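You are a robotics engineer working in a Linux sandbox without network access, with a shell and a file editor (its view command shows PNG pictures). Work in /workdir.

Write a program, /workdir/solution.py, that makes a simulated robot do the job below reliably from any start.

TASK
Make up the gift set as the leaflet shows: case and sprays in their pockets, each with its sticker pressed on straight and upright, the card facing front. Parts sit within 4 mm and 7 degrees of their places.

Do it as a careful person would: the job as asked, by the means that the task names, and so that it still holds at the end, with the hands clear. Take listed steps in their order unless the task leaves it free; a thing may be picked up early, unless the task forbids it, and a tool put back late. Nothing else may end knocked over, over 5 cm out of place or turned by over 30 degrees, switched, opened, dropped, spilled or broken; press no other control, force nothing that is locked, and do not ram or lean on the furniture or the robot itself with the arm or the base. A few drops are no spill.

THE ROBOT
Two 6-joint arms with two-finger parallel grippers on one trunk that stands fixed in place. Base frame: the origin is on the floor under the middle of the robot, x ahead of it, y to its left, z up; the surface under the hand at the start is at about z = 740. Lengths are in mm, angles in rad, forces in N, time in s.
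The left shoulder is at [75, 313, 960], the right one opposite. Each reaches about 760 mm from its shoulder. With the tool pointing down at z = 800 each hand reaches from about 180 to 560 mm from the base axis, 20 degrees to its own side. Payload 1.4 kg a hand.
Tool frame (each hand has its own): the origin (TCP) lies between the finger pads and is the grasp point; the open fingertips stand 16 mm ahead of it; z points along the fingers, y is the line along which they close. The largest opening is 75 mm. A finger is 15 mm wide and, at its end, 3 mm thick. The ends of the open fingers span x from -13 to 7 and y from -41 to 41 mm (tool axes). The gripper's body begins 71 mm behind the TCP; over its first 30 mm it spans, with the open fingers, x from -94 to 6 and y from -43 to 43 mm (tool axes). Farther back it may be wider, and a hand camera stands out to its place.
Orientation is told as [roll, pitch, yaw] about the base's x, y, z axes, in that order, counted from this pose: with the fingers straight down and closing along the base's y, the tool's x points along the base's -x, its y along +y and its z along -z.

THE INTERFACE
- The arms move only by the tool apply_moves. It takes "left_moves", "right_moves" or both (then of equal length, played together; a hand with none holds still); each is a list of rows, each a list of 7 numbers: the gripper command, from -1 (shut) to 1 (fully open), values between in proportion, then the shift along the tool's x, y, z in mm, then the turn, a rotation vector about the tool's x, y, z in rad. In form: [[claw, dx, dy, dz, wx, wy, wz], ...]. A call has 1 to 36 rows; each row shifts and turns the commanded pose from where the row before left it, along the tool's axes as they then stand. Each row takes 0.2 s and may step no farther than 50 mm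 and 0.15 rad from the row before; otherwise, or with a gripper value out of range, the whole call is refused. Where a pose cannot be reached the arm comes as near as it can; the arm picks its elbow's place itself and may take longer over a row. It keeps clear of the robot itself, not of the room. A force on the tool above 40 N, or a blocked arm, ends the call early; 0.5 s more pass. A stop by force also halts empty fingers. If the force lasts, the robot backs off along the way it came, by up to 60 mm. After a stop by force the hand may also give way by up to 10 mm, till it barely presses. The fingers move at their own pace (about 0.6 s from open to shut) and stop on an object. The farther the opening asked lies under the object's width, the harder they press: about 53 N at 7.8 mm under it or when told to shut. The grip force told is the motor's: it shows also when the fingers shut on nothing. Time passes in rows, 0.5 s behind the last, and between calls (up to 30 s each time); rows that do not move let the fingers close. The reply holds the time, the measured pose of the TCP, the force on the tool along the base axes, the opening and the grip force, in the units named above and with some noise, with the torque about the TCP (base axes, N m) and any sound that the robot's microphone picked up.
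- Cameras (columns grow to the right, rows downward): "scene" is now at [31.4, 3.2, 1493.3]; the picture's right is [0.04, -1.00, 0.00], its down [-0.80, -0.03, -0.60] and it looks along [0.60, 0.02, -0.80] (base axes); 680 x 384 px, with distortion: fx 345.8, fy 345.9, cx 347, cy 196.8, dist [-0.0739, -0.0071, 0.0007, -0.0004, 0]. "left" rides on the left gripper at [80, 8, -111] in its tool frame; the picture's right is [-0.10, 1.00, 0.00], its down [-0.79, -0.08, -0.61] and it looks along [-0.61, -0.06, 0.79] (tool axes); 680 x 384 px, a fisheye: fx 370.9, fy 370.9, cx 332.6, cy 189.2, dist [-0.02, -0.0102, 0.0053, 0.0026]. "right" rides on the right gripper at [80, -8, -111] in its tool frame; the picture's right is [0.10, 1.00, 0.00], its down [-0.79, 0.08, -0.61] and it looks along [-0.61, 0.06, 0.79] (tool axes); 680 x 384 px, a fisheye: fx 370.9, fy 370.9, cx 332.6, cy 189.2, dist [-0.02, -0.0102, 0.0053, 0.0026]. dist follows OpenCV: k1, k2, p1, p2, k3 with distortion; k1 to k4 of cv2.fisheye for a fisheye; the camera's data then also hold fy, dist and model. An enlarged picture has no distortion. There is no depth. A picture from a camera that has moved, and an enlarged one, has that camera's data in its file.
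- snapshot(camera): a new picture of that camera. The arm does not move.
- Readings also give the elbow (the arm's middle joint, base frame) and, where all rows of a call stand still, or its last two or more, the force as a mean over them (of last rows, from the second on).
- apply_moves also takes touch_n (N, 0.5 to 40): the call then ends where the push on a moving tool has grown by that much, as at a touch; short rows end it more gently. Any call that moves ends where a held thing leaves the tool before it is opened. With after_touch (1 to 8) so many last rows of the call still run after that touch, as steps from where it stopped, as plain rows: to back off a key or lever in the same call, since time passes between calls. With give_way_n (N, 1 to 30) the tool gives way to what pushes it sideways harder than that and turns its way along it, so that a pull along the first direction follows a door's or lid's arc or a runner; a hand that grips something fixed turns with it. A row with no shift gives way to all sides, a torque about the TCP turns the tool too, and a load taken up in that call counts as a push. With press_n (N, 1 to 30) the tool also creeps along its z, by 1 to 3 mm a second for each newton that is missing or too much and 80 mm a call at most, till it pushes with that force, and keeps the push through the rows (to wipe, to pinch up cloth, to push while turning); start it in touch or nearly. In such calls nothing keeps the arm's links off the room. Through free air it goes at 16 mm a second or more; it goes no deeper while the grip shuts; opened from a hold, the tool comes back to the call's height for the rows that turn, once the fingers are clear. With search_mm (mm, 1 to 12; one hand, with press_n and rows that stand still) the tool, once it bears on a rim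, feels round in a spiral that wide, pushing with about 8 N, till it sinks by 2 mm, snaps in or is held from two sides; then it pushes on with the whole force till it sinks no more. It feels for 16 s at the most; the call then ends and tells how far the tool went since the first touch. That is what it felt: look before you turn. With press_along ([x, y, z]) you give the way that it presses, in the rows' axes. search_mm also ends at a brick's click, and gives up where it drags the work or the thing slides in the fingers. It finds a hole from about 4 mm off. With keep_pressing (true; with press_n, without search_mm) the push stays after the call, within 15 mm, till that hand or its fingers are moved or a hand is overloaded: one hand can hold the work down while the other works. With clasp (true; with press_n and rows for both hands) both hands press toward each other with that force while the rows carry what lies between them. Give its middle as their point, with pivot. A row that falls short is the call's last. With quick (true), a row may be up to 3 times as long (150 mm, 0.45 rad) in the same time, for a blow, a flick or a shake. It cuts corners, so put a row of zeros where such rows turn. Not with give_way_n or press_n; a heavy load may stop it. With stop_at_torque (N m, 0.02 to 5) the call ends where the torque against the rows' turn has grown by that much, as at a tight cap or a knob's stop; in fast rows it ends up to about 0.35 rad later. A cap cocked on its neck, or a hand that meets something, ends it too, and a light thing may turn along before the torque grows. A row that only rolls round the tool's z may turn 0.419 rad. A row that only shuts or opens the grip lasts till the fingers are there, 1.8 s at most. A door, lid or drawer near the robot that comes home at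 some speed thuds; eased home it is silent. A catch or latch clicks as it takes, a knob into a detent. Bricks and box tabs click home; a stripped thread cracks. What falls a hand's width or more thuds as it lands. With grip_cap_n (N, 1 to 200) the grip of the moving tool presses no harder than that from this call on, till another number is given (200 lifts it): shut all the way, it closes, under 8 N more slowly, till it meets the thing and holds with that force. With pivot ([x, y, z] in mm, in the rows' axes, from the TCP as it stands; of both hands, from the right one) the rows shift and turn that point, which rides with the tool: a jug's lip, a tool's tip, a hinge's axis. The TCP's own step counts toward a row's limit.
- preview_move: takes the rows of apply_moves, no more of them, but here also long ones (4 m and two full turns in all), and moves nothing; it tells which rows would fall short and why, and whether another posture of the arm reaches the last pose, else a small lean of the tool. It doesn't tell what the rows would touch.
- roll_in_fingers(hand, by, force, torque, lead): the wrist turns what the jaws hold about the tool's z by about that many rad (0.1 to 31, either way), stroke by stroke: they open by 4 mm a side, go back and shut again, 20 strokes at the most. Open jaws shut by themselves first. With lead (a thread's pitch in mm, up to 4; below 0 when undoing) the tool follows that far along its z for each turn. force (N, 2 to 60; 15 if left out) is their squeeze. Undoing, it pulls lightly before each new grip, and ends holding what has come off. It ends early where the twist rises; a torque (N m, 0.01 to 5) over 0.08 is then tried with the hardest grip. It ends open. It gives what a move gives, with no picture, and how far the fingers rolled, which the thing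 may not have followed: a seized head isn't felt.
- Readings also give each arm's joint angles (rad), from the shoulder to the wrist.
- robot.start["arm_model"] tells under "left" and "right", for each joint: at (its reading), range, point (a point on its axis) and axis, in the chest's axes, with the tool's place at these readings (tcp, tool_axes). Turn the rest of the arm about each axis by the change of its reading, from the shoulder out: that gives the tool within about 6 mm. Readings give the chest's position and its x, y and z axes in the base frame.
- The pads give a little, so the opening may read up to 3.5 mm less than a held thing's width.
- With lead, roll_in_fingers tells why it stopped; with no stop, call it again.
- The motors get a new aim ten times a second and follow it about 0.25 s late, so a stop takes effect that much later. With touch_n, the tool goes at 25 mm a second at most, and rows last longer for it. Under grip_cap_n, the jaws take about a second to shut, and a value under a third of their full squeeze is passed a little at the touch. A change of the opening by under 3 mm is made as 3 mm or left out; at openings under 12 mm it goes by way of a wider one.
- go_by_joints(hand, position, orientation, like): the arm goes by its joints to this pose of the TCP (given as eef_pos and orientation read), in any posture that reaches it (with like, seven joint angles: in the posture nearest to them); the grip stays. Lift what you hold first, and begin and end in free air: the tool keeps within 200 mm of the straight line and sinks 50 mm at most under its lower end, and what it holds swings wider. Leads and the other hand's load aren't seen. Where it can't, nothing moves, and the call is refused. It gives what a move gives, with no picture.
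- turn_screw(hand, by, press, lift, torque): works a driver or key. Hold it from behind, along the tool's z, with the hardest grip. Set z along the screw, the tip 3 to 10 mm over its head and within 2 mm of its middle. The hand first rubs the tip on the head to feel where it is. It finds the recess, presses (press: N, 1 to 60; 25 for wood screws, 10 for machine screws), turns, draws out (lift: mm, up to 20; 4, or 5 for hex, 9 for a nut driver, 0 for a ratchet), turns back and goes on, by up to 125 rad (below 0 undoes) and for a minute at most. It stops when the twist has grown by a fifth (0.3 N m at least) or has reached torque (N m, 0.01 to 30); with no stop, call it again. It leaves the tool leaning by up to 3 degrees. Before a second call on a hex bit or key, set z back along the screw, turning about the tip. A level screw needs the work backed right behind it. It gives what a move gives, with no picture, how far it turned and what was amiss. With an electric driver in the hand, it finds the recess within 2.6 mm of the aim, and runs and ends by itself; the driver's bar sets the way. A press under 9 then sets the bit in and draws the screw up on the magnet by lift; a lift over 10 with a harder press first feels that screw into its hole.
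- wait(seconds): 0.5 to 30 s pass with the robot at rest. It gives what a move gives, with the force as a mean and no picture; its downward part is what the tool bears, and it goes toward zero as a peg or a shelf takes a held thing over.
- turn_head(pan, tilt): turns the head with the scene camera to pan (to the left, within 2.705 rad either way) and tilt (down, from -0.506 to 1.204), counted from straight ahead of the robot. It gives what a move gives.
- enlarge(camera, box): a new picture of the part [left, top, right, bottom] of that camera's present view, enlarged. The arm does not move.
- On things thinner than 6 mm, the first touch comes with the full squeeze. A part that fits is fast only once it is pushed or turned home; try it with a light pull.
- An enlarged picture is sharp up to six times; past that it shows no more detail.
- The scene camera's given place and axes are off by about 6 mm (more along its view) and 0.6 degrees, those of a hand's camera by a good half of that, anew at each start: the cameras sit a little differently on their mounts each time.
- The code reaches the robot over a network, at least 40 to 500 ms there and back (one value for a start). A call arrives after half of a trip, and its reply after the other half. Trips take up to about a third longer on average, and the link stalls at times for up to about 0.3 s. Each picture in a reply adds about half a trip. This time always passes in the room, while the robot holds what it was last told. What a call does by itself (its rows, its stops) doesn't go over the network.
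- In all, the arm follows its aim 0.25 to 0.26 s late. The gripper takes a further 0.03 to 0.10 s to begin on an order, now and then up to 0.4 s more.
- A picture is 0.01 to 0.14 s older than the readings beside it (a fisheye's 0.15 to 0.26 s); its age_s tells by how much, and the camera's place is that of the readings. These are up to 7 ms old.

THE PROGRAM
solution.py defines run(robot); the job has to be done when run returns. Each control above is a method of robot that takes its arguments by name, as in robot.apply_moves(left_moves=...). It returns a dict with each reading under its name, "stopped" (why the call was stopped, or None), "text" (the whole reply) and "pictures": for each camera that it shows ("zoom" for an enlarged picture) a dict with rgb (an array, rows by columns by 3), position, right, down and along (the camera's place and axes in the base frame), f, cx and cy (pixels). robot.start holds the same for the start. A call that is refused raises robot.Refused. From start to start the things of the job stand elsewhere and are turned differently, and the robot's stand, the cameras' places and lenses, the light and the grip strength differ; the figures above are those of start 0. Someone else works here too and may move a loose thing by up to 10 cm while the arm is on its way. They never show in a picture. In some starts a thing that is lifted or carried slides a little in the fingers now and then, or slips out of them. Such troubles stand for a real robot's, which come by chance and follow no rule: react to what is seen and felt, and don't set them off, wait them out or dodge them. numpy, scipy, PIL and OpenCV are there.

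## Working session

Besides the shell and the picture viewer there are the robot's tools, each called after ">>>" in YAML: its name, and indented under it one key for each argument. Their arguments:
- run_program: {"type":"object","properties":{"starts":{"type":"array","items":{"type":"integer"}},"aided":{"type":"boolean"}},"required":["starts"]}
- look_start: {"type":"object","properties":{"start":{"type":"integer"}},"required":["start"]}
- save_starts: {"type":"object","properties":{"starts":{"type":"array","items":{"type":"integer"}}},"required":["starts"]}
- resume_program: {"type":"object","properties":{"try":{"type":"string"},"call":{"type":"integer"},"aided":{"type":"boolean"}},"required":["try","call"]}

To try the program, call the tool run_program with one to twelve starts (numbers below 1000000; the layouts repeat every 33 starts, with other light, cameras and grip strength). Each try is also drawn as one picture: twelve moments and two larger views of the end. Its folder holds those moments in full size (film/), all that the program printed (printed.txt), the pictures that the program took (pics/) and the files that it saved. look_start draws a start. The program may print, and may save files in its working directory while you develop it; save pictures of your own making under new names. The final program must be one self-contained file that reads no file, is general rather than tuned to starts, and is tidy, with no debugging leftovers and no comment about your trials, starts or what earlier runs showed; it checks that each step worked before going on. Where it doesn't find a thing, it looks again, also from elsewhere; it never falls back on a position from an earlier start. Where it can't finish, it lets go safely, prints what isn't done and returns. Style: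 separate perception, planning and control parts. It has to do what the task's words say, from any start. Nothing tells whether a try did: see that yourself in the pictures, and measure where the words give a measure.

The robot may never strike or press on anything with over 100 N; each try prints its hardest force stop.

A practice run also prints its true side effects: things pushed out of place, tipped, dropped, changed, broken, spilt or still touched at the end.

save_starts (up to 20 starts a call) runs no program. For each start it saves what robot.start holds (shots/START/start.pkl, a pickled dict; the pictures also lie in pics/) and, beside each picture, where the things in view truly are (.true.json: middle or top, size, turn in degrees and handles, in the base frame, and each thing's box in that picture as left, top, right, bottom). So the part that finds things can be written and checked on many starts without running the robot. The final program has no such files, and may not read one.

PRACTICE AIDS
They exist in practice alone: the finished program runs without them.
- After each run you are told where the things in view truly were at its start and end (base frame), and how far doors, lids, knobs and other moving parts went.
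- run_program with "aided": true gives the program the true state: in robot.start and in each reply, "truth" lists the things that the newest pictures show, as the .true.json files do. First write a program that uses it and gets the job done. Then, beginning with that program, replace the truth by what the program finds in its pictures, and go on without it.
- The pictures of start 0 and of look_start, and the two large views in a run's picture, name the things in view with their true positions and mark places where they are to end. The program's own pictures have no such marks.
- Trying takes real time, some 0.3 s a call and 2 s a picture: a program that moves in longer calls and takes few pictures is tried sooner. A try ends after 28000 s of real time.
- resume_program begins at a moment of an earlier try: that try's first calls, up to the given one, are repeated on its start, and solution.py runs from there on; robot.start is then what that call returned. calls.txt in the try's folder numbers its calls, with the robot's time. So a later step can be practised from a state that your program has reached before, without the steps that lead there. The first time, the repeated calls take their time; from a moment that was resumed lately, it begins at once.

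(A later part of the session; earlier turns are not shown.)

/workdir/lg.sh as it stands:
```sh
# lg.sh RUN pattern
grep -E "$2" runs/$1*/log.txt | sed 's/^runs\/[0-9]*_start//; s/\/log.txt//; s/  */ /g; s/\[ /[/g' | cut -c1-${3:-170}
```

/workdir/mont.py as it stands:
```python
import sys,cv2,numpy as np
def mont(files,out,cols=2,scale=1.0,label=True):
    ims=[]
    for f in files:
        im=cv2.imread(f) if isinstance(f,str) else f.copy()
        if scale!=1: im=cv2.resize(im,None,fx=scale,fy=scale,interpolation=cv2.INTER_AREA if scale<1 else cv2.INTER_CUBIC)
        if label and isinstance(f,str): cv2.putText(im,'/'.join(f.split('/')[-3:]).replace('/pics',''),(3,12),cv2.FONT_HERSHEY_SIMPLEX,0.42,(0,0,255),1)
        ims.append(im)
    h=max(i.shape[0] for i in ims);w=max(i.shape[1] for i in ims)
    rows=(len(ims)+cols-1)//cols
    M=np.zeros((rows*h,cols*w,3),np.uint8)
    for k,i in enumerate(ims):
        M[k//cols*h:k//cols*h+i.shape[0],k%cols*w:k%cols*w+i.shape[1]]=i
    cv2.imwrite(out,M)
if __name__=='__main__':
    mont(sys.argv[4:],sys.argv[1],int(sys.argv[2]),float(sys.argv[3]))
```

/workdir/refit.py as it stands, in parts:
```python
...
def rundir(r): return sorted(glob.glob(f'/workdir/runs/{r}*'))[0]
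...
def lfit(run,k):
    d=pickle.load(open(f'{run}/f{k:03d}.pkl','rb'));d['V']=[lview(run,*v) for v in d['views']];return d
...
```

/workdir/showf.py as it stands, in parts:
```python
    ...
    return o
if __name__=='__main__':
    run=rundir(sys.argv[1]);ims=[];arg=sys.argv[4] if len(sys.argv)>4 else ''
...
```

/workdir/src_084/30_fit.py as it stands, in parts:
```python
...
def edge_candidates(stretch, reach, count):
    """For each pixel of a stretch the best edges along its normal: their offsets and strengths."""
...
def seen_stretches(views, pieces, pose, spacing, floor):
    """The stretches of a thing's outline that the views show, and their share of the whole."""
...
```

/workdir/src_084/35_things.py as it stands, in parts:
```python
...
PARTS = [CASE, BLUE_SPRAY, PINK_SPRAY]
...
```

```bash
cd /workdir; sh lg.sh 085 TROUBLE 140; sh lg.sh 085 FINAL 300
```

```text
7339:[398 747s] TROUBLE the left arm was stopped: stopped in row 3 (left hand): the held thing left the tool; the commanded pose is now the 
7341:[136 206s] TROUBLE the blue spray does not go down
7341:[209 319s] TROUBLE the blue spray does not go down
7342:[82 120s] TROUBLE the blue spray is no longer where it was
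7342:[82 120s] TROUBLE a pose is out of reach
7342:[427 768s] TROUBLE the left arm was stopped: stopped in row 3 (left hand): the held thing left the tool; the commanded pose is now the 
7343:[434 791s] TROUBLE the card does not go into its slot
7345:[437 747s] TROUBLE the card does not go into its slot
7359:[487 905s] TROUBLE the card does not go into its slot
7361:[131 173s] TROUBLE the left arm was stopped: stopped in row 8 (left hand): the held thing left the tool; the commanded pose is now the 
7361:[344 577s] TROUBLE the orange sticker is no longer where it was
7361:[354 594s] TROUBLE the orange sticker is no longer where it was
7338:[460 837s] FINAL mask [-1 1 0] y0 t0 | nav [-2 0 0] y0 t0 | blue [-1 -0 0] y0 t0 | ora [-1 0 0] y0 t0 | pink [0 0 0] y0 t0 | gre [-1 0 0] y1 t0 | card [0 0 0] y0 t0
7339:[465 842s] FINAL mask [1 0 0] y0 t0 | nav [1 -1 0] y0 t0 | blue [0 -0 0] y0 t0 | ora [-1 0 0] y0 t0 | pink [0 -1 0] y-1 t0 | gre [1 1 0] y-1 t0 | card [1 0 0] y0 t0
7340:[441 824s] FINAL mask [1 1 0] y0 t0 | nav [1 1 0] y0 t0 | blue [0 0 0] y0 t0 | ora [0 0 0] y1 t0 | pink [-1 0 0] y0 t0 | gre [0 1 0] y1 t0 | card [1 1 0] y0 t0
7341:[660 1190s] FINAL mask [0 -1 0] y0 t0 | nav [1 -1 0] y-2 t0 | blue [0 -2 0] y0 t0 | ora [-1 -2 0] y-1 t0 | pink [-1 -0 0] y0 t0 | gre [-1 0 0] y0 t0 | card [1 0 0] y0 t0
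7342:[483 845s] FINAL mask [-1 -1 0] y0 t0 | nav [-2 0 0] y0 t0 | blue [0 -0 0] y0 t0 | ora [-2 -1 0] y1 t0 | pink [0 0 0] y0 t0 | gre [-2 2 0] y0 t0 | card [1 0 0] y0 t0
7343:[473 833s] FINAL mask [0 1 0] y0 t0 | nav [0 2 0] y0 t0 | blue [0 -0 0] y0 t0 | ora [-1 -1 0] y1 t0 | pink [-1 0 0] y0 t0 | gre [-1 2 0] y-1 t0 | card [0 0 0] y0 t0
7344:[490 835s] FINAL mask [1 0 0] y0 t0 | nav [0 -1 0] y-1 t0 | blue [1 -0 0] y0 t0 | ora [1 0 0] y1 t0 | pink [0 0 0] y0 t0 | gre [0 2 0] y1 t0 | card [0 1 0] y0 t0
7345:[471 779s] FINAL mask [1 1 0] y0 t0 | nav [0 0 0] y0 t0 | blue [-1 -0 0] y0 t0 | ora [-1 1 0] y0 t0 | pink [-1 2 0] y0 t0 | gre [-1 2 0] y0 t0 | card [0 0 0] y0 t0
7359:[520 940s] FINAL mask [0 0 0] y0 t0 | nav [-2 -1 0] y0 t0 | blue [0 -0 0] y0 t0 | ora [0 0 0] y0 t0 | pink [1 0 0] y0 t0 | gre [0 -1 0] y1 t0 | card [-2 0 0] y0 t2
7360:[453 799s] FINAL mask [-1 0 0] y0 t0 | nav [-1 1 0] y0 t0 | blue [-1 -0 0] y0 t0 | ora [-1 -1 0] y0 t0 | pink [-1 0 0] y0 t0 | gre [-1 1 0] y0 t0 | card [-2 -1 0] y0 t2
7361:[521 847s] FINAL mask [1 0 0] y0 t0 | nav [0 1 0] y0 t0 | blue [0 -0 0] y0 t0 | ora [-1 -2 0] y-1 t0 | pink [-1 0 0] y0 t0 | gre [-1 0 0] y0 t0 | card [-2 0 0] y0 t2
7362:[470 876s] FINAL mask [1 -1 0] y0 t0 | nav [1 -1 0] y-1 t0 | blue [1 -0 0] y0 t0 | ora [0 -1 0] y0 t0 | pink [1 0 0] y0 t0 | gre [0 1 0] y1 t0 | card [1 0 0] y0 t0
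```

```bash
cd /workdir && grep -v "fit_landmark" runs/085_start7341/log.txt | awk '/CHECKPOINT blue/{f=1} /CHECKPOINT pink/{f=0} f' | sed -E 's/ +/ /g; s/\[ /[/g' | grep -v " fit " | cut -c1-210 | head -70
```

```text
[75 117s] CHECKPOINT blue call 75
[79 124s] > PartStep approach
[81 135s] > PartStep refit
[82 135s] refit TRUE [-4.5 271.5 -7. ] yaw 4 tilt 0 | believed [-4.7 275.7 -8.5] rpy[0.6 -0. 4.4]
[83 137s] > PartStep refit
[84 137s] refit TRUE [-4.5 271.5 -7. ] yaw 4 tilt 0 | believed [-4.2 275.5 -8.8] rpy[0.9 -0. 4.6]
[86 141s] approach [-20.7 0. 14.5] rpy[180. 35. 180.] goal [493.4 -74.3 777. ] rpy[0. 0. 0.1]
[88 145s] > PartStep look_at_load
[89 145s] look_at_load TRUE [-6.7 270.5 31. ] yaw 5 tilt 1 | believed [-5.7 273.6 27.5] rpy[0.7 2.5 4.6] held [-6.8 -0.5 25.2] rpy[179.9 -37.1 -179.7]
[89 145s] > PartStep put
[91 153s] > PartStep look_at_load
[94 153s] look_at_load TRUE [-15. -79.5 42. ] yaw 0 tilt 1 | believed [-14.3 -78.8 41.8] rpy[0.7 -0.8 1.4] held [-7.2 0.6 24.7] rpy[-179. -35.6 178.4]
[95 156s] > PartStep look_at_load
[97 156s] look_at_load TRUE [-13.9 -79.5 20. ] yaw -1 tilt 1 | believed [-13.4 -77.7 19.4] rpy[-0. 1. 1.3] held [-6.8 1.7 24.1] rpy[-178.6 -36.1 176.8]
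[101 164s] > PartStep look_at_load
[103 164s] look_at_load TRUE [-14.6 -81.5 30. ] yaw -3 tilt 1 | believed [-14.8 -80.4 29.6] rpy[0.1 1. 0.1] held [-6.4 1.7 22.9] rpy[-179.3 -36.5 176.9]
[104 167s] > PartStep look_at_load
[106 167s] look_at_load TRUE [-10.7 -83.5 27. ] yaw -2 tilt 1 | believed [-10.7 -82.5 26.1] rpy[-0.2 -0.6 -0.2] held [-6.2 1.7 22.6] rpy[-179.6 -36.4 177.3]
[111 176s] > PartStep look_at_load
[113 176s] look_at_load TRUE [-14.7 -80.5 32. ] yaw -2 tilt 2 | believed [-13.8 -79. 31.8] rpy[0.5 1. 1.4] held [-6.4 2.3 22.1] rpy[-179.2 -36.7 175.9]
[114 179s] > PartStep look_at_load
[116 179s] look_at_load TRUE [-13.5 -83.5 27. ] yaw -4 tilt 1 | believed [-12.9 -83.5 27.1] rpy[0.1 0.1 -0.9] held [-5.9 1.7 21.2] rpy[-179.7 -36.7 177.2]
[125 193s] > PartStep look_at_load
[127 193s] look_at_load TRUE [-13.6 -79.5 31. ] yaw -3 tilt 2 | believed [-13.8 -79. 31. ] rpy[0. 0.4 -0.4] held [-6.4 2.5 21.1] rpy[179.4 -36.6 177.8]
[128 196s] > PartStep look_at_load
[130 196s] look_at_load TRUE [-10.7 -85.5 25. ] yaw -2 tilt 1 | believed [-10. -84.6 25. ] rpy[-0.7 0.1 1.6] held [-6.1 2.8 20.5] rpy[-179.9 -37.1 176. ]
[136 206s] TROUBLE the blue spray does not go down
[136 206s] > PartStep recover
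[141 219s] > PartStep let_go
[154 242s] > PartStep approach
[156 252s] > PartStep refit
[157 252s] refit TRUE [-2.5 270.5 -7. ] yaw 4 tilt 0 | believed [-3.2 275.5 -4.7] rpy[1.2 -0.9 5.1]
[158 254s] > PartStep refit
[159 254s] refit TRUE [-2.5 270.5 -7. ] yaw 4 tilt 0 | believed [-3.1 275.6 -6.2] rpy[1.5 -0.8 5.4]
[163 261s] approach [-20.7 0. 14.5] rpy[180. 35. 180.] goal [493.4 -74.3 777. ] rpy[0. 0. 0.1]
[165 265s] > PartStep look_at_load
[166 265s] look_at_load TRUE [-5.5 270.5 33. ] yaw 4 tilt 1 | believed [-6.3 275.3 32.1] rpy[1.3 -0.2 5.2] held [-8.3 -0.1 24.2] rpy[179.6 -34.9 -179.8]
[166 265s] > PartStep put
[168 273s] > PartStep look_at_load
[171 273s] look_at_load TRUE [-16.9 -79.5 43. ] yaw -1 tilt 1 | believed [-16.6 -79.1 42.6] rpy[0.3 1.8 1.9] held [-6.8 1.1 22.6] rpy[-179.2 -36.1 178.1]
[172 276s] > PartStep look_at_load
[174 276s] look_at_load TRUE [-11.6 -82.5 31. ] yaw -3 tilt 1 | believed [-11.5 -82.4 30.1] rpy[-0.4 0.3 0.6] held [-6.5 1.4 21.7] rpy[-178.9 -36.7 177.4]
[179 285s] > PartStep look_at_load
[182 285s] look_at_load TRUE [-14.6 -82.5 36. ] yaw -3 tilt 0 | believed [-14.6 -81.5 35.2] rpy[0.5 0.9 0.2] held [-6.3 1.6 20.9] rpy[-178.4 -37.1 177. ]
[183 288s] > PartStep look_at_load
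[185 288s] look_at_load TRUE [-11.6 -80.5 26. ] yaw -3 tilt 1 | believed [-11.1 -80.6 25. ] rpy[-0.6 -0.3 0.4] held [-6.2 1.9 20.7] rpy[-178.7 -36.9 176.6]
[190 297s] > PartStep look_at_load
[192 297s] look_at_load TRUE [-14.5 -79.5 33. ] yaw -4 tilt 1 | believed [-14.8 -79.1 32.2] rpy[-0.1 0.6 0.4] held [-5.9 2. 20. ] rpy[-179.1 -37. 176.2]
[193 299s] > PartStep look_at_load
[195 299s] look_at_load TRUE [-11.5 -82.5 27. ] yaw -4 tilt 1 | believed [-10.3 -82.5 26.2] rpy[0.1 -0.1 0.2] held [-6.5 2.1 20.3] rpy[-179. -37.3 176.2]
[198 306s] > PartStep look_at_load
[200 306s] look_at_load TRUE [-16.5 -80.5 31. ] yaw -4 tilt 1 | believed [-18.1 -80.8 30.7] rpy[0.9 1.4 0.2] held [-4.5 2.1 18.2] rpy[-178. -37.8 175.7]
[201 309s] > PartStep look_at_load
[203 309s] look_at_load TRUE [-13.3 -80.5 24. ] yaw -5 tilt 1 | believed [-12.7 -81.2 22.5] rpy[-0.3 -0.2 -0.6] held [-5.7 1.9 19.2] rpy[-179. -37.4 176.4]
[209 319s] TROUBLE the blue spray does not go down
[209 319s] > PartStep recover
[213 331s] > PartStep let_go
[226 354s] > PartStep approach
[228 364s] > PartStep refit
[229 364s] refit TRUE [-3.5 269.5 -7. ] yaw 4 tilt 0 | believed [-1.7 274.8 -0.7] rpy[1.3 -1.8 5.4]
[230 367s] > PartStep refit
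[232 367s] refit TRUE [-3.5 269.5 -7. ] yaw 4 tilt 0 | believed [-3.3 275.1 -4.1] rpy[1.6 -1.5 5.5]
[233 370s] approach [-20.7 0. 14.5] rpy[180. 35. 180.] goal [493.4 -74.3 777. ] rpy[0. 0. 0.1]
[235 374s] > PartStep look_at_load
[236 374s] look_at_load TRUE [-5.5 270.5 32. ] yaw 4 tilt 1 | believed [-6.3 274.9 32.9] rpy[1.5 -0.5 5.5] held [-6.6 -0. 25.5] rpy[-179.9 -35.3 179.9]
[236 374s] > PartStep put
[238 382s] > PartStep look_at_load
[241 382s] look_at_load TRUE [-18.9 -78.5 44. ] yaw -1 tilt 1 | believed [-18.6 -78.8 43.8] rpy[-0.2 1.5 1.4] held [-5.5 0.8 22.3] rpy[-179.4 -36. 178.3]
[242 386s] > PartStep look_at_load
[244 386s] look_at_load TRUE [-14.6 -80.5 22. ] yaw -3 tilt 1 | believed [-13.3 -80.6 20.9] rpy[0.4 1.3 1.1] held [-5.1 1.6 22.2] rpy[-178.6 -36.8 176.8]
```

```bash
cd /workdir && sed -n 100,400p src/70_job.py
```

```text
            arm.swing(pose, speed)

    def rest(self, arm):
        if norm(arm.pose[:3, 3] - rest_pose(arm)[:3, 3]) > 30:
            self.travel(arm, rest_pose(arm))
            arm.take_hold()

    def back_off(self, arm, distance=45.0, speed=12.0):
        """Draws a hand back along its fingers."""
        arm.move(arm.pose @ make_pose([0, 0, -distance]), speed)

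    def draw_back(self):
        """Draws both hands away from the work."""
        for arm in (self.right, self.left):
            if norm(arm.pose[:3, 3] - rest_pose(arm)[:3, 3]) > 30:
                self.back_off(arm, 30)

    def search(self, search, what, viewpoints):
        """Runs a search with the head's camera, and then with a hand's from several places."""
        for arm in self.cameras:
            self.rest(arm)
        if search(self.head):
            return
        for x, y in viewpoints:
            arm = self.left if y >= 0 else self.right
            middle = transform(self.scene.box, [x, y, 0])
            self.rest(arm.partner)
            self.travel(arm, hand_pose([min(middle[0] - 40, 450), middle[1], 930], 0, 15))
            if search(self.cameras[arm], middle + cuboid((-130, -130, 0), (130, 130, 0))):
                return
        raise Trouble(f"the {what} was not found")


# ---------------------------------------------------------------------------
# Control: the steps of the leaflet
# ---------------------------------------------------------------------------

class PartStep:
    """Puts a part into its pocket with the left hand."""

    def __init__(self, workplace, part):
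        self.workplace, self.part = workplace, part
        self.scene, self.arm = workplace.scene, workplace.left
        self.camera = workplace.cameras[self.arm]
        self.aim = f"the {part.name} in its pocket"
        self.held = self.origin = None

    @property
    def place(self):
        return self.scene.places[self.part.name]

    def do(self):
        trouble = Trouble(f"the {self.part.name} does not go into its pocket")
        for _ in range(10):
            if self.part.name not in self.scene.places:
                self.workplace.search(partial(self.scene.search_part, self.part), self.part.name,
                                      [(0, 280), (0, 0), (0, 420), (-150, 200)])
            try:
                self.workplace.watch_from_side(self.part.pocket)
                if self.scene.is_seated(self.part) and self.is_right_way_round():
                    return
                transfer = self.approach()
                self.pick(transfer)
                self.put(transfer.goal)
                self.check(transfer)
            except Trouble as error:
                trouble = error
                self.recover()
        raise trouble

    def is_right_way_round(self):
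        view = self.workplace.side_view(self.scene.outline(self.part))
        if self.part is CASE:
            self.scene.orient_case(view)
        else:
            self.scene.orient_spray(self.part, view)
        return self.scene.is_seated(self.part)

    def is_done(self):
        return self.scene.confirm_seated(self.part)

    def give_up(self):
        if self.held is not None:
            self.recover()

    def refit(self):
        """Looks at the lying part again. Returns whether it is where it was thought to be."""
        before = self.place
        views = [self.camera.look(self.scene.outline(self.part), 12)]
        if self.scene.over_box(before):
            views.append(self.workplace.side_view(self.scene.outline(self.part)))
        if not self.scene.accept(self.part, self.scene.fit_part(self.part, views, before)):
            area = before[:3, 3] + cuboid((-150, -150, 0), (150, 150, 0))
            if not self.scene.search_part(self.part, self.camera, area):
                raise Trouble(f"the {self.part.name} is no longer where it was")
        twist = difference(self.place, before)
        return norm(twist[:3]) < 12 and norm(twist[3:]) < rad(8)

    def approach(self):
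        """Brings the open fingers around the part, following it if it is moved. Returns the plan."""
        for _ in range(4):
            transfer = plan_transfer(self.arm, self.scene, self.part)
            self.workplace.travel(self.arm, self.place @ transfer.grasp @ HOVER)
            self.arm.grip(transfer.opening)
            if not self.refit():
                continue
            self.arm.move(self.place @ transfer.grasp @ CLOSE_BY)
            if self.refit():
                self.arm.move(self.place @ transfer.grasp, 8.0)
                self.arm.settle(self.place @ transfer.grasp, (2.5, 2.0, 1.5), 4)
                if self.arm.miss(self.place @ transfer.grasp, (4.0, 3.0, 3.0)) < 1.5:
                    return transfer
            self.workplace.back_off(self.arm)
        raise Trouble(f"the fingers do not get around the {self.part.name}")

    def is_gripped(self):
        return abs(self.arm.gap - self.part.size[1] + 1) < 4

    def pick(self, transfer):
        """Shuts the fingers on the part and lifts it."""
        self.arm.grip(0)
        if not self.is_gripped():
            raise Trouble(f"the fingers missed the {self.part.name}")
        self.origin = self.arm.pose
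        self.held = inverse(transfer.grasp)
        self.held[[0, 2], 3] = (inverse(self.arm.pose) @ self.place)[[0, 2], 3]
        del self.scene.places[self.part.name]
        self.arm.move(shifted(self.arm.pose, [0, 0, 40]), 8.0)
        self.look_at_load()

    def look_at_load(self, with_box=False):
        """Finds how the part sits in the fingers now, and, over the box, how the hand stands."""
        outline = self.scene.outline(self.part, self.arm.pose @ self.held)
        views = [self.camera.look(outline, 45 if with_box else 15)]
        if with_box:
            sighted = self.scene.sight_box(self.camera, views[0], outline)
            if not (sighted or self.workplace.sight_box(self.workplace.right)):
                raise Trouble("the gift box is no longer where it was")
            views.append(self.workplace.side_view(outline))
        for shift, turn in [(3.0, 4.0), (10.0, 15.0)]:
            freedom = freedom_of((shift, 0.7, shift), (0.7, turn, 0.7), self.arm.pose[:3, :3])
            fit = fit_outline(views, self.part.pieces, self.arm.pose @ self.held, freedom)
            if trusted(fit, 0.5) and self.is_gripped():
                self.held = inverse(self.arm.pose) @ fit.pose
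                return
        raise Trouble(f"the {self.part.name} is not seen in the fingers")

    def tool_for(self, goal, height):
        """The tool's pose with the part so high above a goal."""
        return shifted(goal, [0, 0, height]) @ inverse(self.held)

    def put(self, goal):
        """Sets the part down, and lets go once it is all the way down."""
        in_box = self.scene.ground(goal[:3, 3]) == BOX_Z
        rim = self.part.depth if in_box else 0.0
        load = transform(self.held, part_points(self.part))
        self.workplace.travel(self.arm, self.tool_for(goal, rim + 28), self.part, load, 18.0)
        for _ in range(4):
            self.look_at_load(in_box)
            self.arm.move(self.tool_for(goal, rim + 8), 8.0)
            self.look_at_load(in_box)
            if in_box:
                self.arm.move(self.tool_for(goal, rim + 4), 5.0)
                self.arm.settle(self.tool_for(goal, rim + 4), (1.0, 1.0, 3.0))
            self.arm.move(self.tool_for(goal, -4), 4.0)
            if self.arm.pose[2, 3] - self.tool_for(goal, 0)[2, 3] < 3.5:
                self.scene.places[self.part.name] = self.scene.levelled(self.part, goal)
                self.let_go()
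                return
            self.arm.move(self.tool_for(goal, rim + 20), 8.0)
        raise Trouble(f"the {self.part.name} does not go down")

    def let_go(self):
        self.arm.grip(self.part.size[1] + 12)
        self.held = None
        self.workplace.back_off(self.arm, 30)

    def check(self, transfer):
        """Looks at the part where it was put. One that was left to tip over has to be searched for."""
        if transfer.goal[2, 2] < 0.95:
            self.workplace.rest(self.arm)
            del self.scene.places[self.part.name]
            return
        self.arm.move(transfer.goal @ transfer.grasp @ HOVER)
        self.arm.grip(FULL_OPENING)
        if self.scene.is_seated(self.part):
            self.workplace.sight_box(self.arm)
        self.refit()

    def recover(self):
        """Takes a part that is still held back to where it came from, frees the hand and looks around."""
        with suppress(Trouble):
            self.workplace.back_off(self.workplace.right, 50)
        if self.held is not None and self.is_gripped():
            load = transform(self.held, part_points(self.part))
            self.arm.move(shifted(self.arm.pose, [0, 0, 20]))
            self.workplace.travel(self.arm, shifted(self.origin, [0, 0, 40]), self.part, load, 18.0)
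            self.arm.move(self.origin, 5.0)
        with suppress(Trouble):
            self.let_go()
        self.scene.places.pop(self.part.name, None)
        self.workplace.survey()
```

```bash
cd /workdir && awk '$1>=89 && $1<=136' runs/085_start7341/moves.txt | sed -E 's/ +/ /g; s/\[ /[/g' | cut -c1-170; grep -v "fit_landmark" runs/085_start7341/log.txt | awk '/CHECKPOINT blue/{f=1} /CHECKPOINT pink/{f=0} f' | sed -E 's/ +/ /g; s/\[ /[/g' | grep -v " fit " | cut -c1-210 | tail -n +70 | head -30; cat src/68_arm.py
```

```text
95 l put to [473.1 -74.5 812.8] len 16.9 err [-1.3 2.7 -4.5] [0.5 0.7 0.1]deg F [0.1 0.2 0.2] gap 33.1
98 l put to [473.6 -75.3 808.4] len 4.2 err [-2.3 2.9 -3.6] [0.6 0.6 0.1]deg F [2. -2.7 -0.5] gap 33.1
99 l settle to [473.6 -75.3 808.4] len 5.2 err [0.5 0. -0.5] [-0. 0. 0.1]deg F [-3.8 4.2 -2.2] gap 33.1
100 l put to [473.6 -75.3 788.4] len 19.5 err [-0.3 0.1 8.8] [0.2 0.1 0.1]deg F [0.6 -2.6 5.9] gap 33.1
101 l put to [473.6 -75.3 824.4] len 27.2 err [-2.1 1.3 -7.4] [0.7 0.7 -0. ]deg F [-0.7 0.7 -2.7] gap 33.1
104 l put to [474.5 -75.6 811.6] len 5.8 err [0.5 0.1 1.6] [-0.2 -0.2 0. ]deg F [0.1 0.9 1.6] gap 33.1
107 l put to [474.9 -75.7 807.5] len 5.0 err [-2.8 0.9 -4.4] [0.4 1. -0. ]deg F [-7. 7.5 -0.9] gap 33.1
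108 l settle to [474.9 -75.7 807.5] len 5.2 err [-2.2 1.2 -5.6] [0.3 0.6 -0.2]deg F [-3.9 3.2 -1.5] gap 33.1
109 l settle to [474.9 -75.7 807.5] len 6.1 err [-0.5 0.3 -1.2] [0.3 0.3 -0.1]deg F [1.2 -2. -3.5] gap 33.1
110 l put to [474.9 -75.7 787.5] len 18.8 err [-0.4 0.3 9.1] [0.2 0.2 -0. ]deg F [-1.4 0.1 3.8] gap 33.1
111 l put to [474.9 -75.7 823.5] len 26.9 err [-2.1 2.1 -5.4] [0.9 0.9 -0. ]deg F [-3. 3.4 -3.3] gap 33.1
114 l put to [474.9 -76.1 810.8] len 7.7 err [-0.2 0.1 3.1] [-0. 0.2 0.1]deg F [7.2 -8.1 -0.8] gap 33.1
117 l put to [475.9 -75.7 806.5] len 6.3 err [-1.5 0.3 -2.4] [0.2 0.2 -0. ]deg F [-0.3 -0.3 1.5] gap 33.1
118 l settle to [475.9 -75.7 806.5] len 2.8 err [-2.6 1.4 -3.3] [0.5 0.5 -0. ]deg F [0.6 -0.7 -3.1] gap 33.1
119 l settle to [475.9 -75.7 806.5] len 4.5 err [1.5 -1.9 1.8] [-0.3 -0.3 0. ]deg F [2.7 -3.4 -1.8] gap 33.1
120 l settle to [475.9 -75.7 806.5] len 3.0 err [-1.1 0.9 -3. ] [0.2 0.2 0.1]deg F [-2.6 1.8 -1.5] gap 33.1
121 l settle to [475.9 -75.7 806.5] len 3.3 err [-1.9 1.9 -2.5] [0.5 0.5 -0. ]deg F [-1.5 1.4 -2.6] gap 33.1
122 l settle to [475.9 -75.7 806.5] len 3.7 err [0.8 -1.7 0.3] [-0.3 -0.1 -0.1]deg F [0.5 -1.4 -3.1] gap 33.1
123 l settle to [475.9 -75.7 806.5] len 2.0 err [-0.5 0.6 -0.3] [0.2 0.1 0.1]deg F [2.3 -4.8 -2.1] gap 33.1
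124 l put to [475.9 -75.7 786.5] len 19.7 err [0.7 -0.7 8.7] [-0.1 -0.1 0.2]deg F [1. -0.6 5.5] gap 33.1
125 l put to [475.9 -75.7 822.5] len 27.3 err [-2.4 2. -6.6] [0.6 0.8 0. ]deg F [-2.7 3. -3.4] gap 33.1
128 l put to [475.6 -76.8 810.1] len 7.1 err [1.3 -2.3 -0. ] [-0.3 -0.2 -0. ]deg F [-4.9 5.9 -0.3] gap 33.1
131 l put to [476. -76.7 805.5] len 5.4 err [-2. 0. -4.7] [0.4 0.8 -0.3]deg F [8.6 -10.6 -2. ] gap 33.1
132 l settle to [476. -76.7 805.5] len 5.1 err [-2.3 0.3 -5. ] [0.2 0.6 -0.2]deg F [1.6 -2.3 -0.9] gap 33.1
133 l settle to [476. -76.7 805.5] len 5.5 err [-0. -1.4 -0.8] [-0. 0.3 -0.1]deg F [-1. 1.6 -2.3] gap 33.1
134 l settle to [476. -76.7 805.5] len 1.6 err [-0.7 0.4 -1.8] [0.2 0.2 0.1]deg F [5.7 -7. -1.9] gap 33.1
135 l put to [476. -76.7 785.5] len 18.2 err [0.1 -0.3 10. ] [-0.1 -0.2 0.1]deg F [-2. 0. 4.9] gap 33.1
136 l put to [476. -76.7 821.5] len 26.0 err [-2.8 2.6 -6.5] [0.7 0.7 0.1]deg F [0. -0.5 -3. ] gap 33.1
[244 386s] look_at_load TRUE [-14.6 -80.5 22. ] yaw -3 tilt 1 | believed [-13.3 -80.6 20.9] rpy[0.4 1.3 1.1] held [-5.1 1.6 22.2] rpy[-178.6 -36.8 176.8]
[255 402s] > PartStep look_at_load
[257 402s] look_at_load TRUE [-15.6 -78.5 32. ] yaw -3 tilt 1 | believed [-14.9 -78.5 31.8] rpy[-0.9 0. -1.3] held [-5.7 2.1 22.1] rpy[178.9 -36.1 178.5]
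[258 405s] > PartStep look_at_load
[261 405s] look_at_load TRUE [-15.7 -81.5 23. ] yaw -2 tilt 2 | believed [-14.9 -82.3 23. ] rpy[0.3 0.5 0.7] held [-5.3 1.2 21.5] rpy[179.5 -36.4 177.7]
[267 415s] > PartStep look_at_load
[269 415s] look_at_load TRUE [-14.6 -79.5 35. ] yaw -3 tilt 2 | believed [-15. -79. 34.3] rpy[0.4 1. 1.3] held [-4.6 2.2 21.2] rpy[-179.3 -37. 176. ]
[270 418s] > PartStep look_at_load
[272 418s] look_at_load TRUE [-12.5 -82.5 28. ] yaw -4 tilt 1 | believed [-11.2 -83. 27.3] rpy[0.6 -1. -2.4] held [-5.3 1.8 21.5] rpy[179.6 -36. 179. ]
[278 428s] > PartStep let_go
[283 435s] > PartStep refit
[285 435s] refit TRUE [-11.7 -82.5 5. ] yaw -2 tilt 0 | believed [-10.7 -82.4 4.2] rpy[-0.1 -0.3 -1.4]
# ---------------------------------------------------------------------------
# Control: moving an arm
# ---------------------------------------------------------------------------

class Arm:
    """Moves one arm to true poses, allowing for the friction in its joints."""

    # For each joint: how far its aim has to lead it (rad), how far it hangs off its aim (rad), and N m per rad.
    FRICTION = np.array([6.0, 15.5, 10.0, 9.0, 9.0, 8.0]) * 1e-3
    DROOP = np.array([0.0, -1.5, -1.5, 0.0, 0.0, 0.0]) * 1e-3
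    STIFFNESS = np.array([85.0, 85.0, 85.0, 10.0, 10.0, 10.0])

    def __init__(self, robot, side):
        self.robot, self.side = robot, side
        self.sign = 1 if side == "left" else -1
        self.chain = Chain(robot.start["arm_model"][side], np.array(robot.start["chest position"]))
        self.calibration = Calibration(self.chain)
        self.partner = self.read_pose = self.joints = self.gap = None
        self.note(robot.start)
        self.command, self.claw = self.read_pose, 1.0

    @property
    def pose(self):
        return self.calibration.pose(self.joints)

    def note(self, reply):
        """Takes the readings out of a reply."""
        axes = Rotation.from_euler("xyz", reply[self.side + "_orientation"]).as_matrix() @ TOOL_DOWN
        angles = np.array(reply[self.side + "_joint angles"])[Chain.USED]
        self.note_pose(make_pose(reply[self.side + "_eef_pos"], axes), angles)
        self.gap = reply[self.side + "_finger_gap"]

    def note_pose(self, pose, near=None):
        """Takes in a reading of the tool's pose, which is finer than those of the joints."""
        joints = self.chain.follow(pose, self.joints if near is None else near, 4)[0]
        if self.joints is not None:
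            self.calibration.moved(joints - self.joints)
        self.read_pose, self.joints = pose, joints

    def go_by_joints(self, joints):
        """Goes to these joint angles by the robot's own means, after which its command is known exactly."""
        pose = self.chain.pose(joints)
        position = pose[:3, 3].round(1)
        angles = Rotation.from_matrix(pose[:3, :3] @ TOOL_DOWN).as_euler("xyz").round(3)
        try:
            self.note(self.robot.go_by_joints(hand=self.side, position=position.tolist(), orientation=angles.tolist(),
                                              like=np.insert(joints, 2, 0).round(3).tolist()))
        except self.robot.Refused:
            return
        self.command = make_pose(position, Rotation.from_euler("xyz", angles).as_matrix() @ TOOL_DOWN)

    def take_hold(self):
        """Sets the command anew, to where the arm is."""
        self.go_by_joints(self.joints)

    def rows_to(self, pose):
        """Rows that take the command to a pose, rounded as the robot rounds them."""
        begin, rows = self.command, []
        twist = difference(pose, begin)
        count = 1 + int(max(norm(twist[:3]) / 45, norm(twist[3:]) / 0.14))
        for done in range(1, count + 1):
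            step = inverse(self.command) @ displaced(begin, twist * done / count)
            shift, turn = step[:3, 3].round(1), rotation_vector(step[:3, :3]).round(3)
            rows.append([self.claw, *shift.tolist(), *turn.tolist()])
            self.command = self.command @ make_pose(shift, rotation(turn))
        return rows

    def send(self, commands, **options):
        """Plays commanded poses, one a row. A stop makes the robot drop the commands of both arms."""
        rows = [row for pose in commands for row in self.rows_to(pose)]
        for first in range(0, len(rows), 36):
            reply = self.robot.apply_moves(**{self.side + "_moves": rows[first:first + 36]}, **options)
            self.note(reply)
            if reply["stopped"] or "out of reach" in reply["text"]:
                self.partner.note(reply)
                for arm in (self, self.partner):
                    arm.command = arm.read_pose
                    arm.take_hold()
                raise Trouble(f"the {self.side} arm was stopped: {reply['stopped'] or 'it cannot go there'}")

    def play(self, path, extra=0.0):
        """Follows joint angles, each joint's aim leading it by what its friction takes."""
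        way, commands = np.zeros(6), []
        for before, joints, more in zip([self.joints, *path], path, np.broadcast_to(extra, np.shape(path))):
            way = np.clip(way + (joints - before) / 0.002, -1, 1)
            aim = joints + way * self.FRICTION + self.DROOP + more
            commands.append(self.chain.pose(np.clip(aim, self.chain.low, self.chain.high)))
        self.send(commands)

    def paces(self, start, goal, speed):
        """The shares of the way to a goal, row by row, with a gentle start and end; speed in mm a row."""
        twist = difference(self.chain.pose(goal), self.chain.pose(start))
        length = max(norm(twist[:3]), 120 * norm(twist[3:]), 100 * np.abs(goal - start).max())
        count = 1 + int(1.2 * length / speed)
        shares = np.arange(1, count + 1) / count
        return 0.5 * shares + 0.25 * (1 - np.cos(np.pi * shares))

    def swing(self, pose, speed=25.0):
        """Goes to a pose by the joints, through free air."""
        goal = self.calibration.joints_for(pose, self.joints)
        self.play([self.joints + (goal - self.joints) * share for share in self.paces(self.joints, goal, speed)])

    def straight_path(self, stops, speed):
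        """Joint angles, row by row, along straight lines through some poses."""
        path = [self.joints]
        for stop in stops:
            start, begin = path[-1], self.chain.pose(path[-1])
            goal = self.calibration.joints_for(stop, start)
            twist = difference(self.chain.pose(goal), begin)
            path += [self.chain.follow(displaced(begin, twist * share), start + (goal - start) * share, 6)[0]
                     for share in self.paces(start, goal, speed)]
        return path[1:]

    def move(self, pose, speed=12.0, extra=0.0, by_way_of=()):
        """Goes to a pose in straight lines. Returns by how much each joint fell short."""
        path = self.straight_path([*by_way_of, pose], speed)
        self.play(path, extra)
        return path[-1] - self.joints

    def lead_for(self, force, joints, point):
        """How far the aim of each joint has to lead it for the hand to exert a force at a point."""
        return self.chain.jacobian(joints, point)[:3].T @ force / 1000 / self.STIFFNESS

    def push(self, pose, force, by_way_of=()):
        """Goes to a pose at which the fingertips touch something, and exerts a force (N) on it."""
        path = self.straight_path([*by_way_of, pose], 6.0)
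        lead = self.lead_for(force, path[-1], transform(self.chain.pose(path[-1]), Z * TIP))
        shares = [0.0] * len(path) + [0.1, 0.25, 0.5, 0.75, 1.0, 1.0]
        self.play(path + path[-1:] * 6, np.outer(shares, lead))

    def miss(self, pose, tolerance, degrees=1.0):
        """The distance from a pose as a share of the tolerance (mm along x, y, z, and an angle)."""
        twist = difference(pose, self.pose)
        return max(norm(twist[:3] / tolerance), norm(twist[3:]) / rad(degrees), abs(twist[5]) / rad(0.6 * degrees))

    def settle(self, pose, tolerance, tries=8):
        """Corrects the pose till it is within the tolerance, or the tries are used up."""
        extra = np.zeros(6)
        for _ in range(tries):
            if self.miss(pose, tolerance) <= 1:
                break
            extra = np.clip(extra + 0.3 * self.move(pose, 5.0, extra), -0.015, 0.015)

    def grip(self, opening, force=200.0):
        """Sets the fingers' opening in mm, and the most they may press."""
        self.claw = float(np.clip(2 * opening / FULL_OPENING - 1, -1, 1))
        self.send([self.command] * 3, grip_cap_n=force)
```

```bash
cd /workdir && grep " fit .* look_at_load" runs/085_start7341/log.txt | sed -n 4,12p | cut -c1-200; cat > t4.py <<'E'
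from refit import *
def hits(v,pieces,pose,floor=-np.inf):
    im=v.raw.copy()
    st,seen=seen_stretches([v],pieces,pose,2.0,floor)
    for s in st:
        o,g=edge_candidates(s,4,3);h=(g*np.exp(-.5*o**2)).max(1)>.25
        for u,hh in zip(s.pixels,h): cv2.circle(im,tuple(int(x) for x in u*8),12,(0,200,0) if hh else (0,0,255),-1,cv2.LINE_AA,3)
    return im
if __name__=='__main__':
    run=rundir('085_start7341')
    ks=[int(a) for a in sys.argv[1:]];n=0
    for k in ks:
        d=lfit(run,k)
        for v in d['V']:
            cv2.imwrite(f't{n}.png',hits(v,PARTS[1].pieces,d['fit'][0]));n+=1
E
sed -n 60,150p src/35_things.py
```

```text
[89 145s]  fit 32 look_at_load v [42] sup 0.81 seen 0.72 d [-0.2 -0.5 -2.1] [-0.2  2.1 -0.2]deg -> [498.8 281.3 799.5] rpy[0.7 2.5 4.7]
[94 153s]  fit 34 look_at_load v [43, 44] sup 0.75 seen 0.79 d [0.  1.1 0.7] [ 0.1 -1.5  1.5]deg -> [491.  -71.2 813.8] rpy[ 0.7 -0.8  1.5]
[97 156s]  fit 36 look_at_load v [45, 46] sup 0.72 seen 0.78 d [-0.7  1.2  0.2] [-0.6  0.4  1.3]deg -> [491.9 -70.1 791.4] rpy[-0.   1.   1.5]
[103 164s]  fit 38 look_at_load v [47, 48] sup 0.67 seen 0.78 d [-1.   0.   0.7] [-0.7  0.4 -0. ]deg -> [490.5 -72.8 801.6] rpy[0.1 1.  0.2]
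[106 167s]  fit 40 look_at_load v [49, 50] sup 0.67 seen 0.78 d [-0.4  0.   0.1] [-0.  -0.1 -0.4]deg -> [494.7 -74.9 798.1] rpy[-0.2 -0.6 -0.1]
[113 176s]  fit 42 look_at_load v [51, 52] sup 0.62 seen 0.78 d [-0.1  0.6  0.5] [-0.4  0.3  1.2]deg -> [491.5 -71.4 803.8] rpy[0.5 1.  1.5]
[116 179s]  fit 44 look_at_load v [53, 54] sup 0.67 seen 0.78 d [-0.9 -0.6  0.4] [ 0.3  0.  -1.1]deg -> [492.4 -75.8 799.1] rpy[ 0.1  0.1 -0.8]
[127 193s]  fit 46 look_at_load v [55, 56] sup 0.63 seen 0.78 d [0.3 0.8 0.4] [-0.6 -0.1 -0.5]deg -> [491.6 -71.3 803. ] rpy[ 0.   0.4 -0.2]
[130 196s]  fit 48 look_at_load v [57, 58] sup 0.64 seen 0.78 d [-0.6  0.3  0.3] [-0.4  0.6  1.5]deg -> [495.4 -77.  797. ] rpy[-0.7  0.1  1.7]
    lighter = ramp(brightness(inside) - brightness(outside), 0.02, 0.15)
    cooler = ramp(coolness(inside) - coolness(outside), 0.005, 0.045) * ramp(coolness(inside), 0.0, 0.03)
    return np.maximum(lighter, 0.8 * cooler)


def tinted_plastic(colour):
    tint = edge_of(colour, 0.12)
    return lambda inside, outside: np.maximum(tint(inside, outside), 0.7 * clear_plastic(inside, outside))


def darker_than_white(inside, outside):
    return ramp(brightness(outside) - brightness(inside), 0.1, 0.4) * ramp(blueness(inside), -0.05, 0.05)


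def darker_inside(inside, outside):
    return ramp(outside.sum(-1) / (inside.sum(-1) + 10), 1.15, 1.5)


def slab(length, width, radius, layers):
    """Corners of a rounded body; each layer is a height and how far it is drawn in."""
    return np.vstack([at_height(rounded_rectangle(length - 2 * inset, width - 2 * inset, radius - inset), z)
                      for z, inset in layers])


def along_x(points):
    return points[:, [2, 0, 1]]


def rod(diameter, begin, end):
    return along_x(slab(diameter, diameter, diameter / 2, [(begin, 0), (end, 0)]))


def spray_pieces(colour):
    """A spray's clear bottle, its coloured collar and its cap."""
    body = np.vstack([slab(33.8, 33.8, 8.6, [(-50.2, 1.3), (-49.8, 0.4), (-49, 0), (8.1, 0)]),
                      slab(22.8, 22.8, 11.4, [(15.9, 0)])])
    cap = slab(21, 21, 10.5, [(28.8, 0), (49.7, 0), (51, 1.3)])
    return [Piece(along_x(body), clear_plastic, True), Piece(rod(24.1, 15, 28.8), edge_of(colour), True),
            Piece(along_x(cap), tinted_plastic(colour), True)]


def sticker_pieces(length, width, test):
    """The printed field inside a sticker's white border."""
    return [Piece(at_height(rounded_rectangle(length - 2.4, width - 2.4, 3), 0), test)]


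BOX_PIECES = [Piece(at_height(rounded_rectangle(154, 232), 0), box_rim),
              Piece(at_height(rounded_rectangle(4, 163) + [62.5, 0], -1), box_slot)]
CASE_PIECES = [Piece(slab(112.2, 56, 8.2, [(-11.7, 2.2), (-9.5, 0), (10.4, 0), (11.7, 1.2)]), edge_of(yellow))]
CARD_PIECES = [Piece(cuboid((-0.5, -CARD_WIDTH / 2, 0), (0.5, CARD_WIDTH / 2, CARD_HEIGHT)), edge_of(yellow))]

Part = namedtuple("Part", "name colour pieces size balance pocket depth extras")
Part.__doc__ = """A part with its size, the x of its centre of weight, the y and depth of its pocket
and the corners of what sticks out of it. Its frame has the origin in its middle and x along it."""

Sticker = namedtuple("Sticker", "name colour pieces size part middle")
Sticker.__doc__ = """A sticker, the part it goes on and the x of its middle there."""

KEY_RING = [((14, -33, -3), (38, -10, 3))]
RING_MIDDLE, RING_RADIUS = np.array([26.0, -22.5, 0.0]), 9.5
CASE = Part("yellow case", yellow, CASE_PIECES, (112.0, 56.0, 22.0), 0.0, 0.0, 9.0, [])
BLUE_SPRAY = Part("blue spray", blue, spray_pieces(blue), (102.0, 34.0, 34.0), -15.0, -82.0, 12.0, KEY_RING)
PINK_SPRAY = Part("pink spray", pink, spray_pieces(pink), (102.0, 34.0, 34.0), -15.0, 82.0, 12.0, KEY_RING)
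PARTS = [CASE, BLUE_SPRAY, PINK_SPRAY]
STICKERS = [Sticker("green sticker", green, sticker_pieces(46, 24, edge_of(green)), (46.0, 24.0), PINK_SPRAY, -21.0),
            Sticker("navy sticker", navy, sticker_pieces(72, 42, darker_than_white), (72.0, 42.0), CASE, 0.0),
            Sticker("orange sticker", orange, sticker_pieces(46, 24, edge_of(orange)), (46.0, 24.0), BLUE_SPRAY, -21.0)]


def part_blocks(part):
    """The room that a part takes, as pairs of opposite corners."""
    half = np.array(part.size) / 2
    return [(-half, half), *part.extras]
```

```bash
cd /workdir && python3 t4.py 36 42 && python3 mont.py m.png 2 0.9 t0.png t1.png t2.png t3.png
```

```text
(no output)
```

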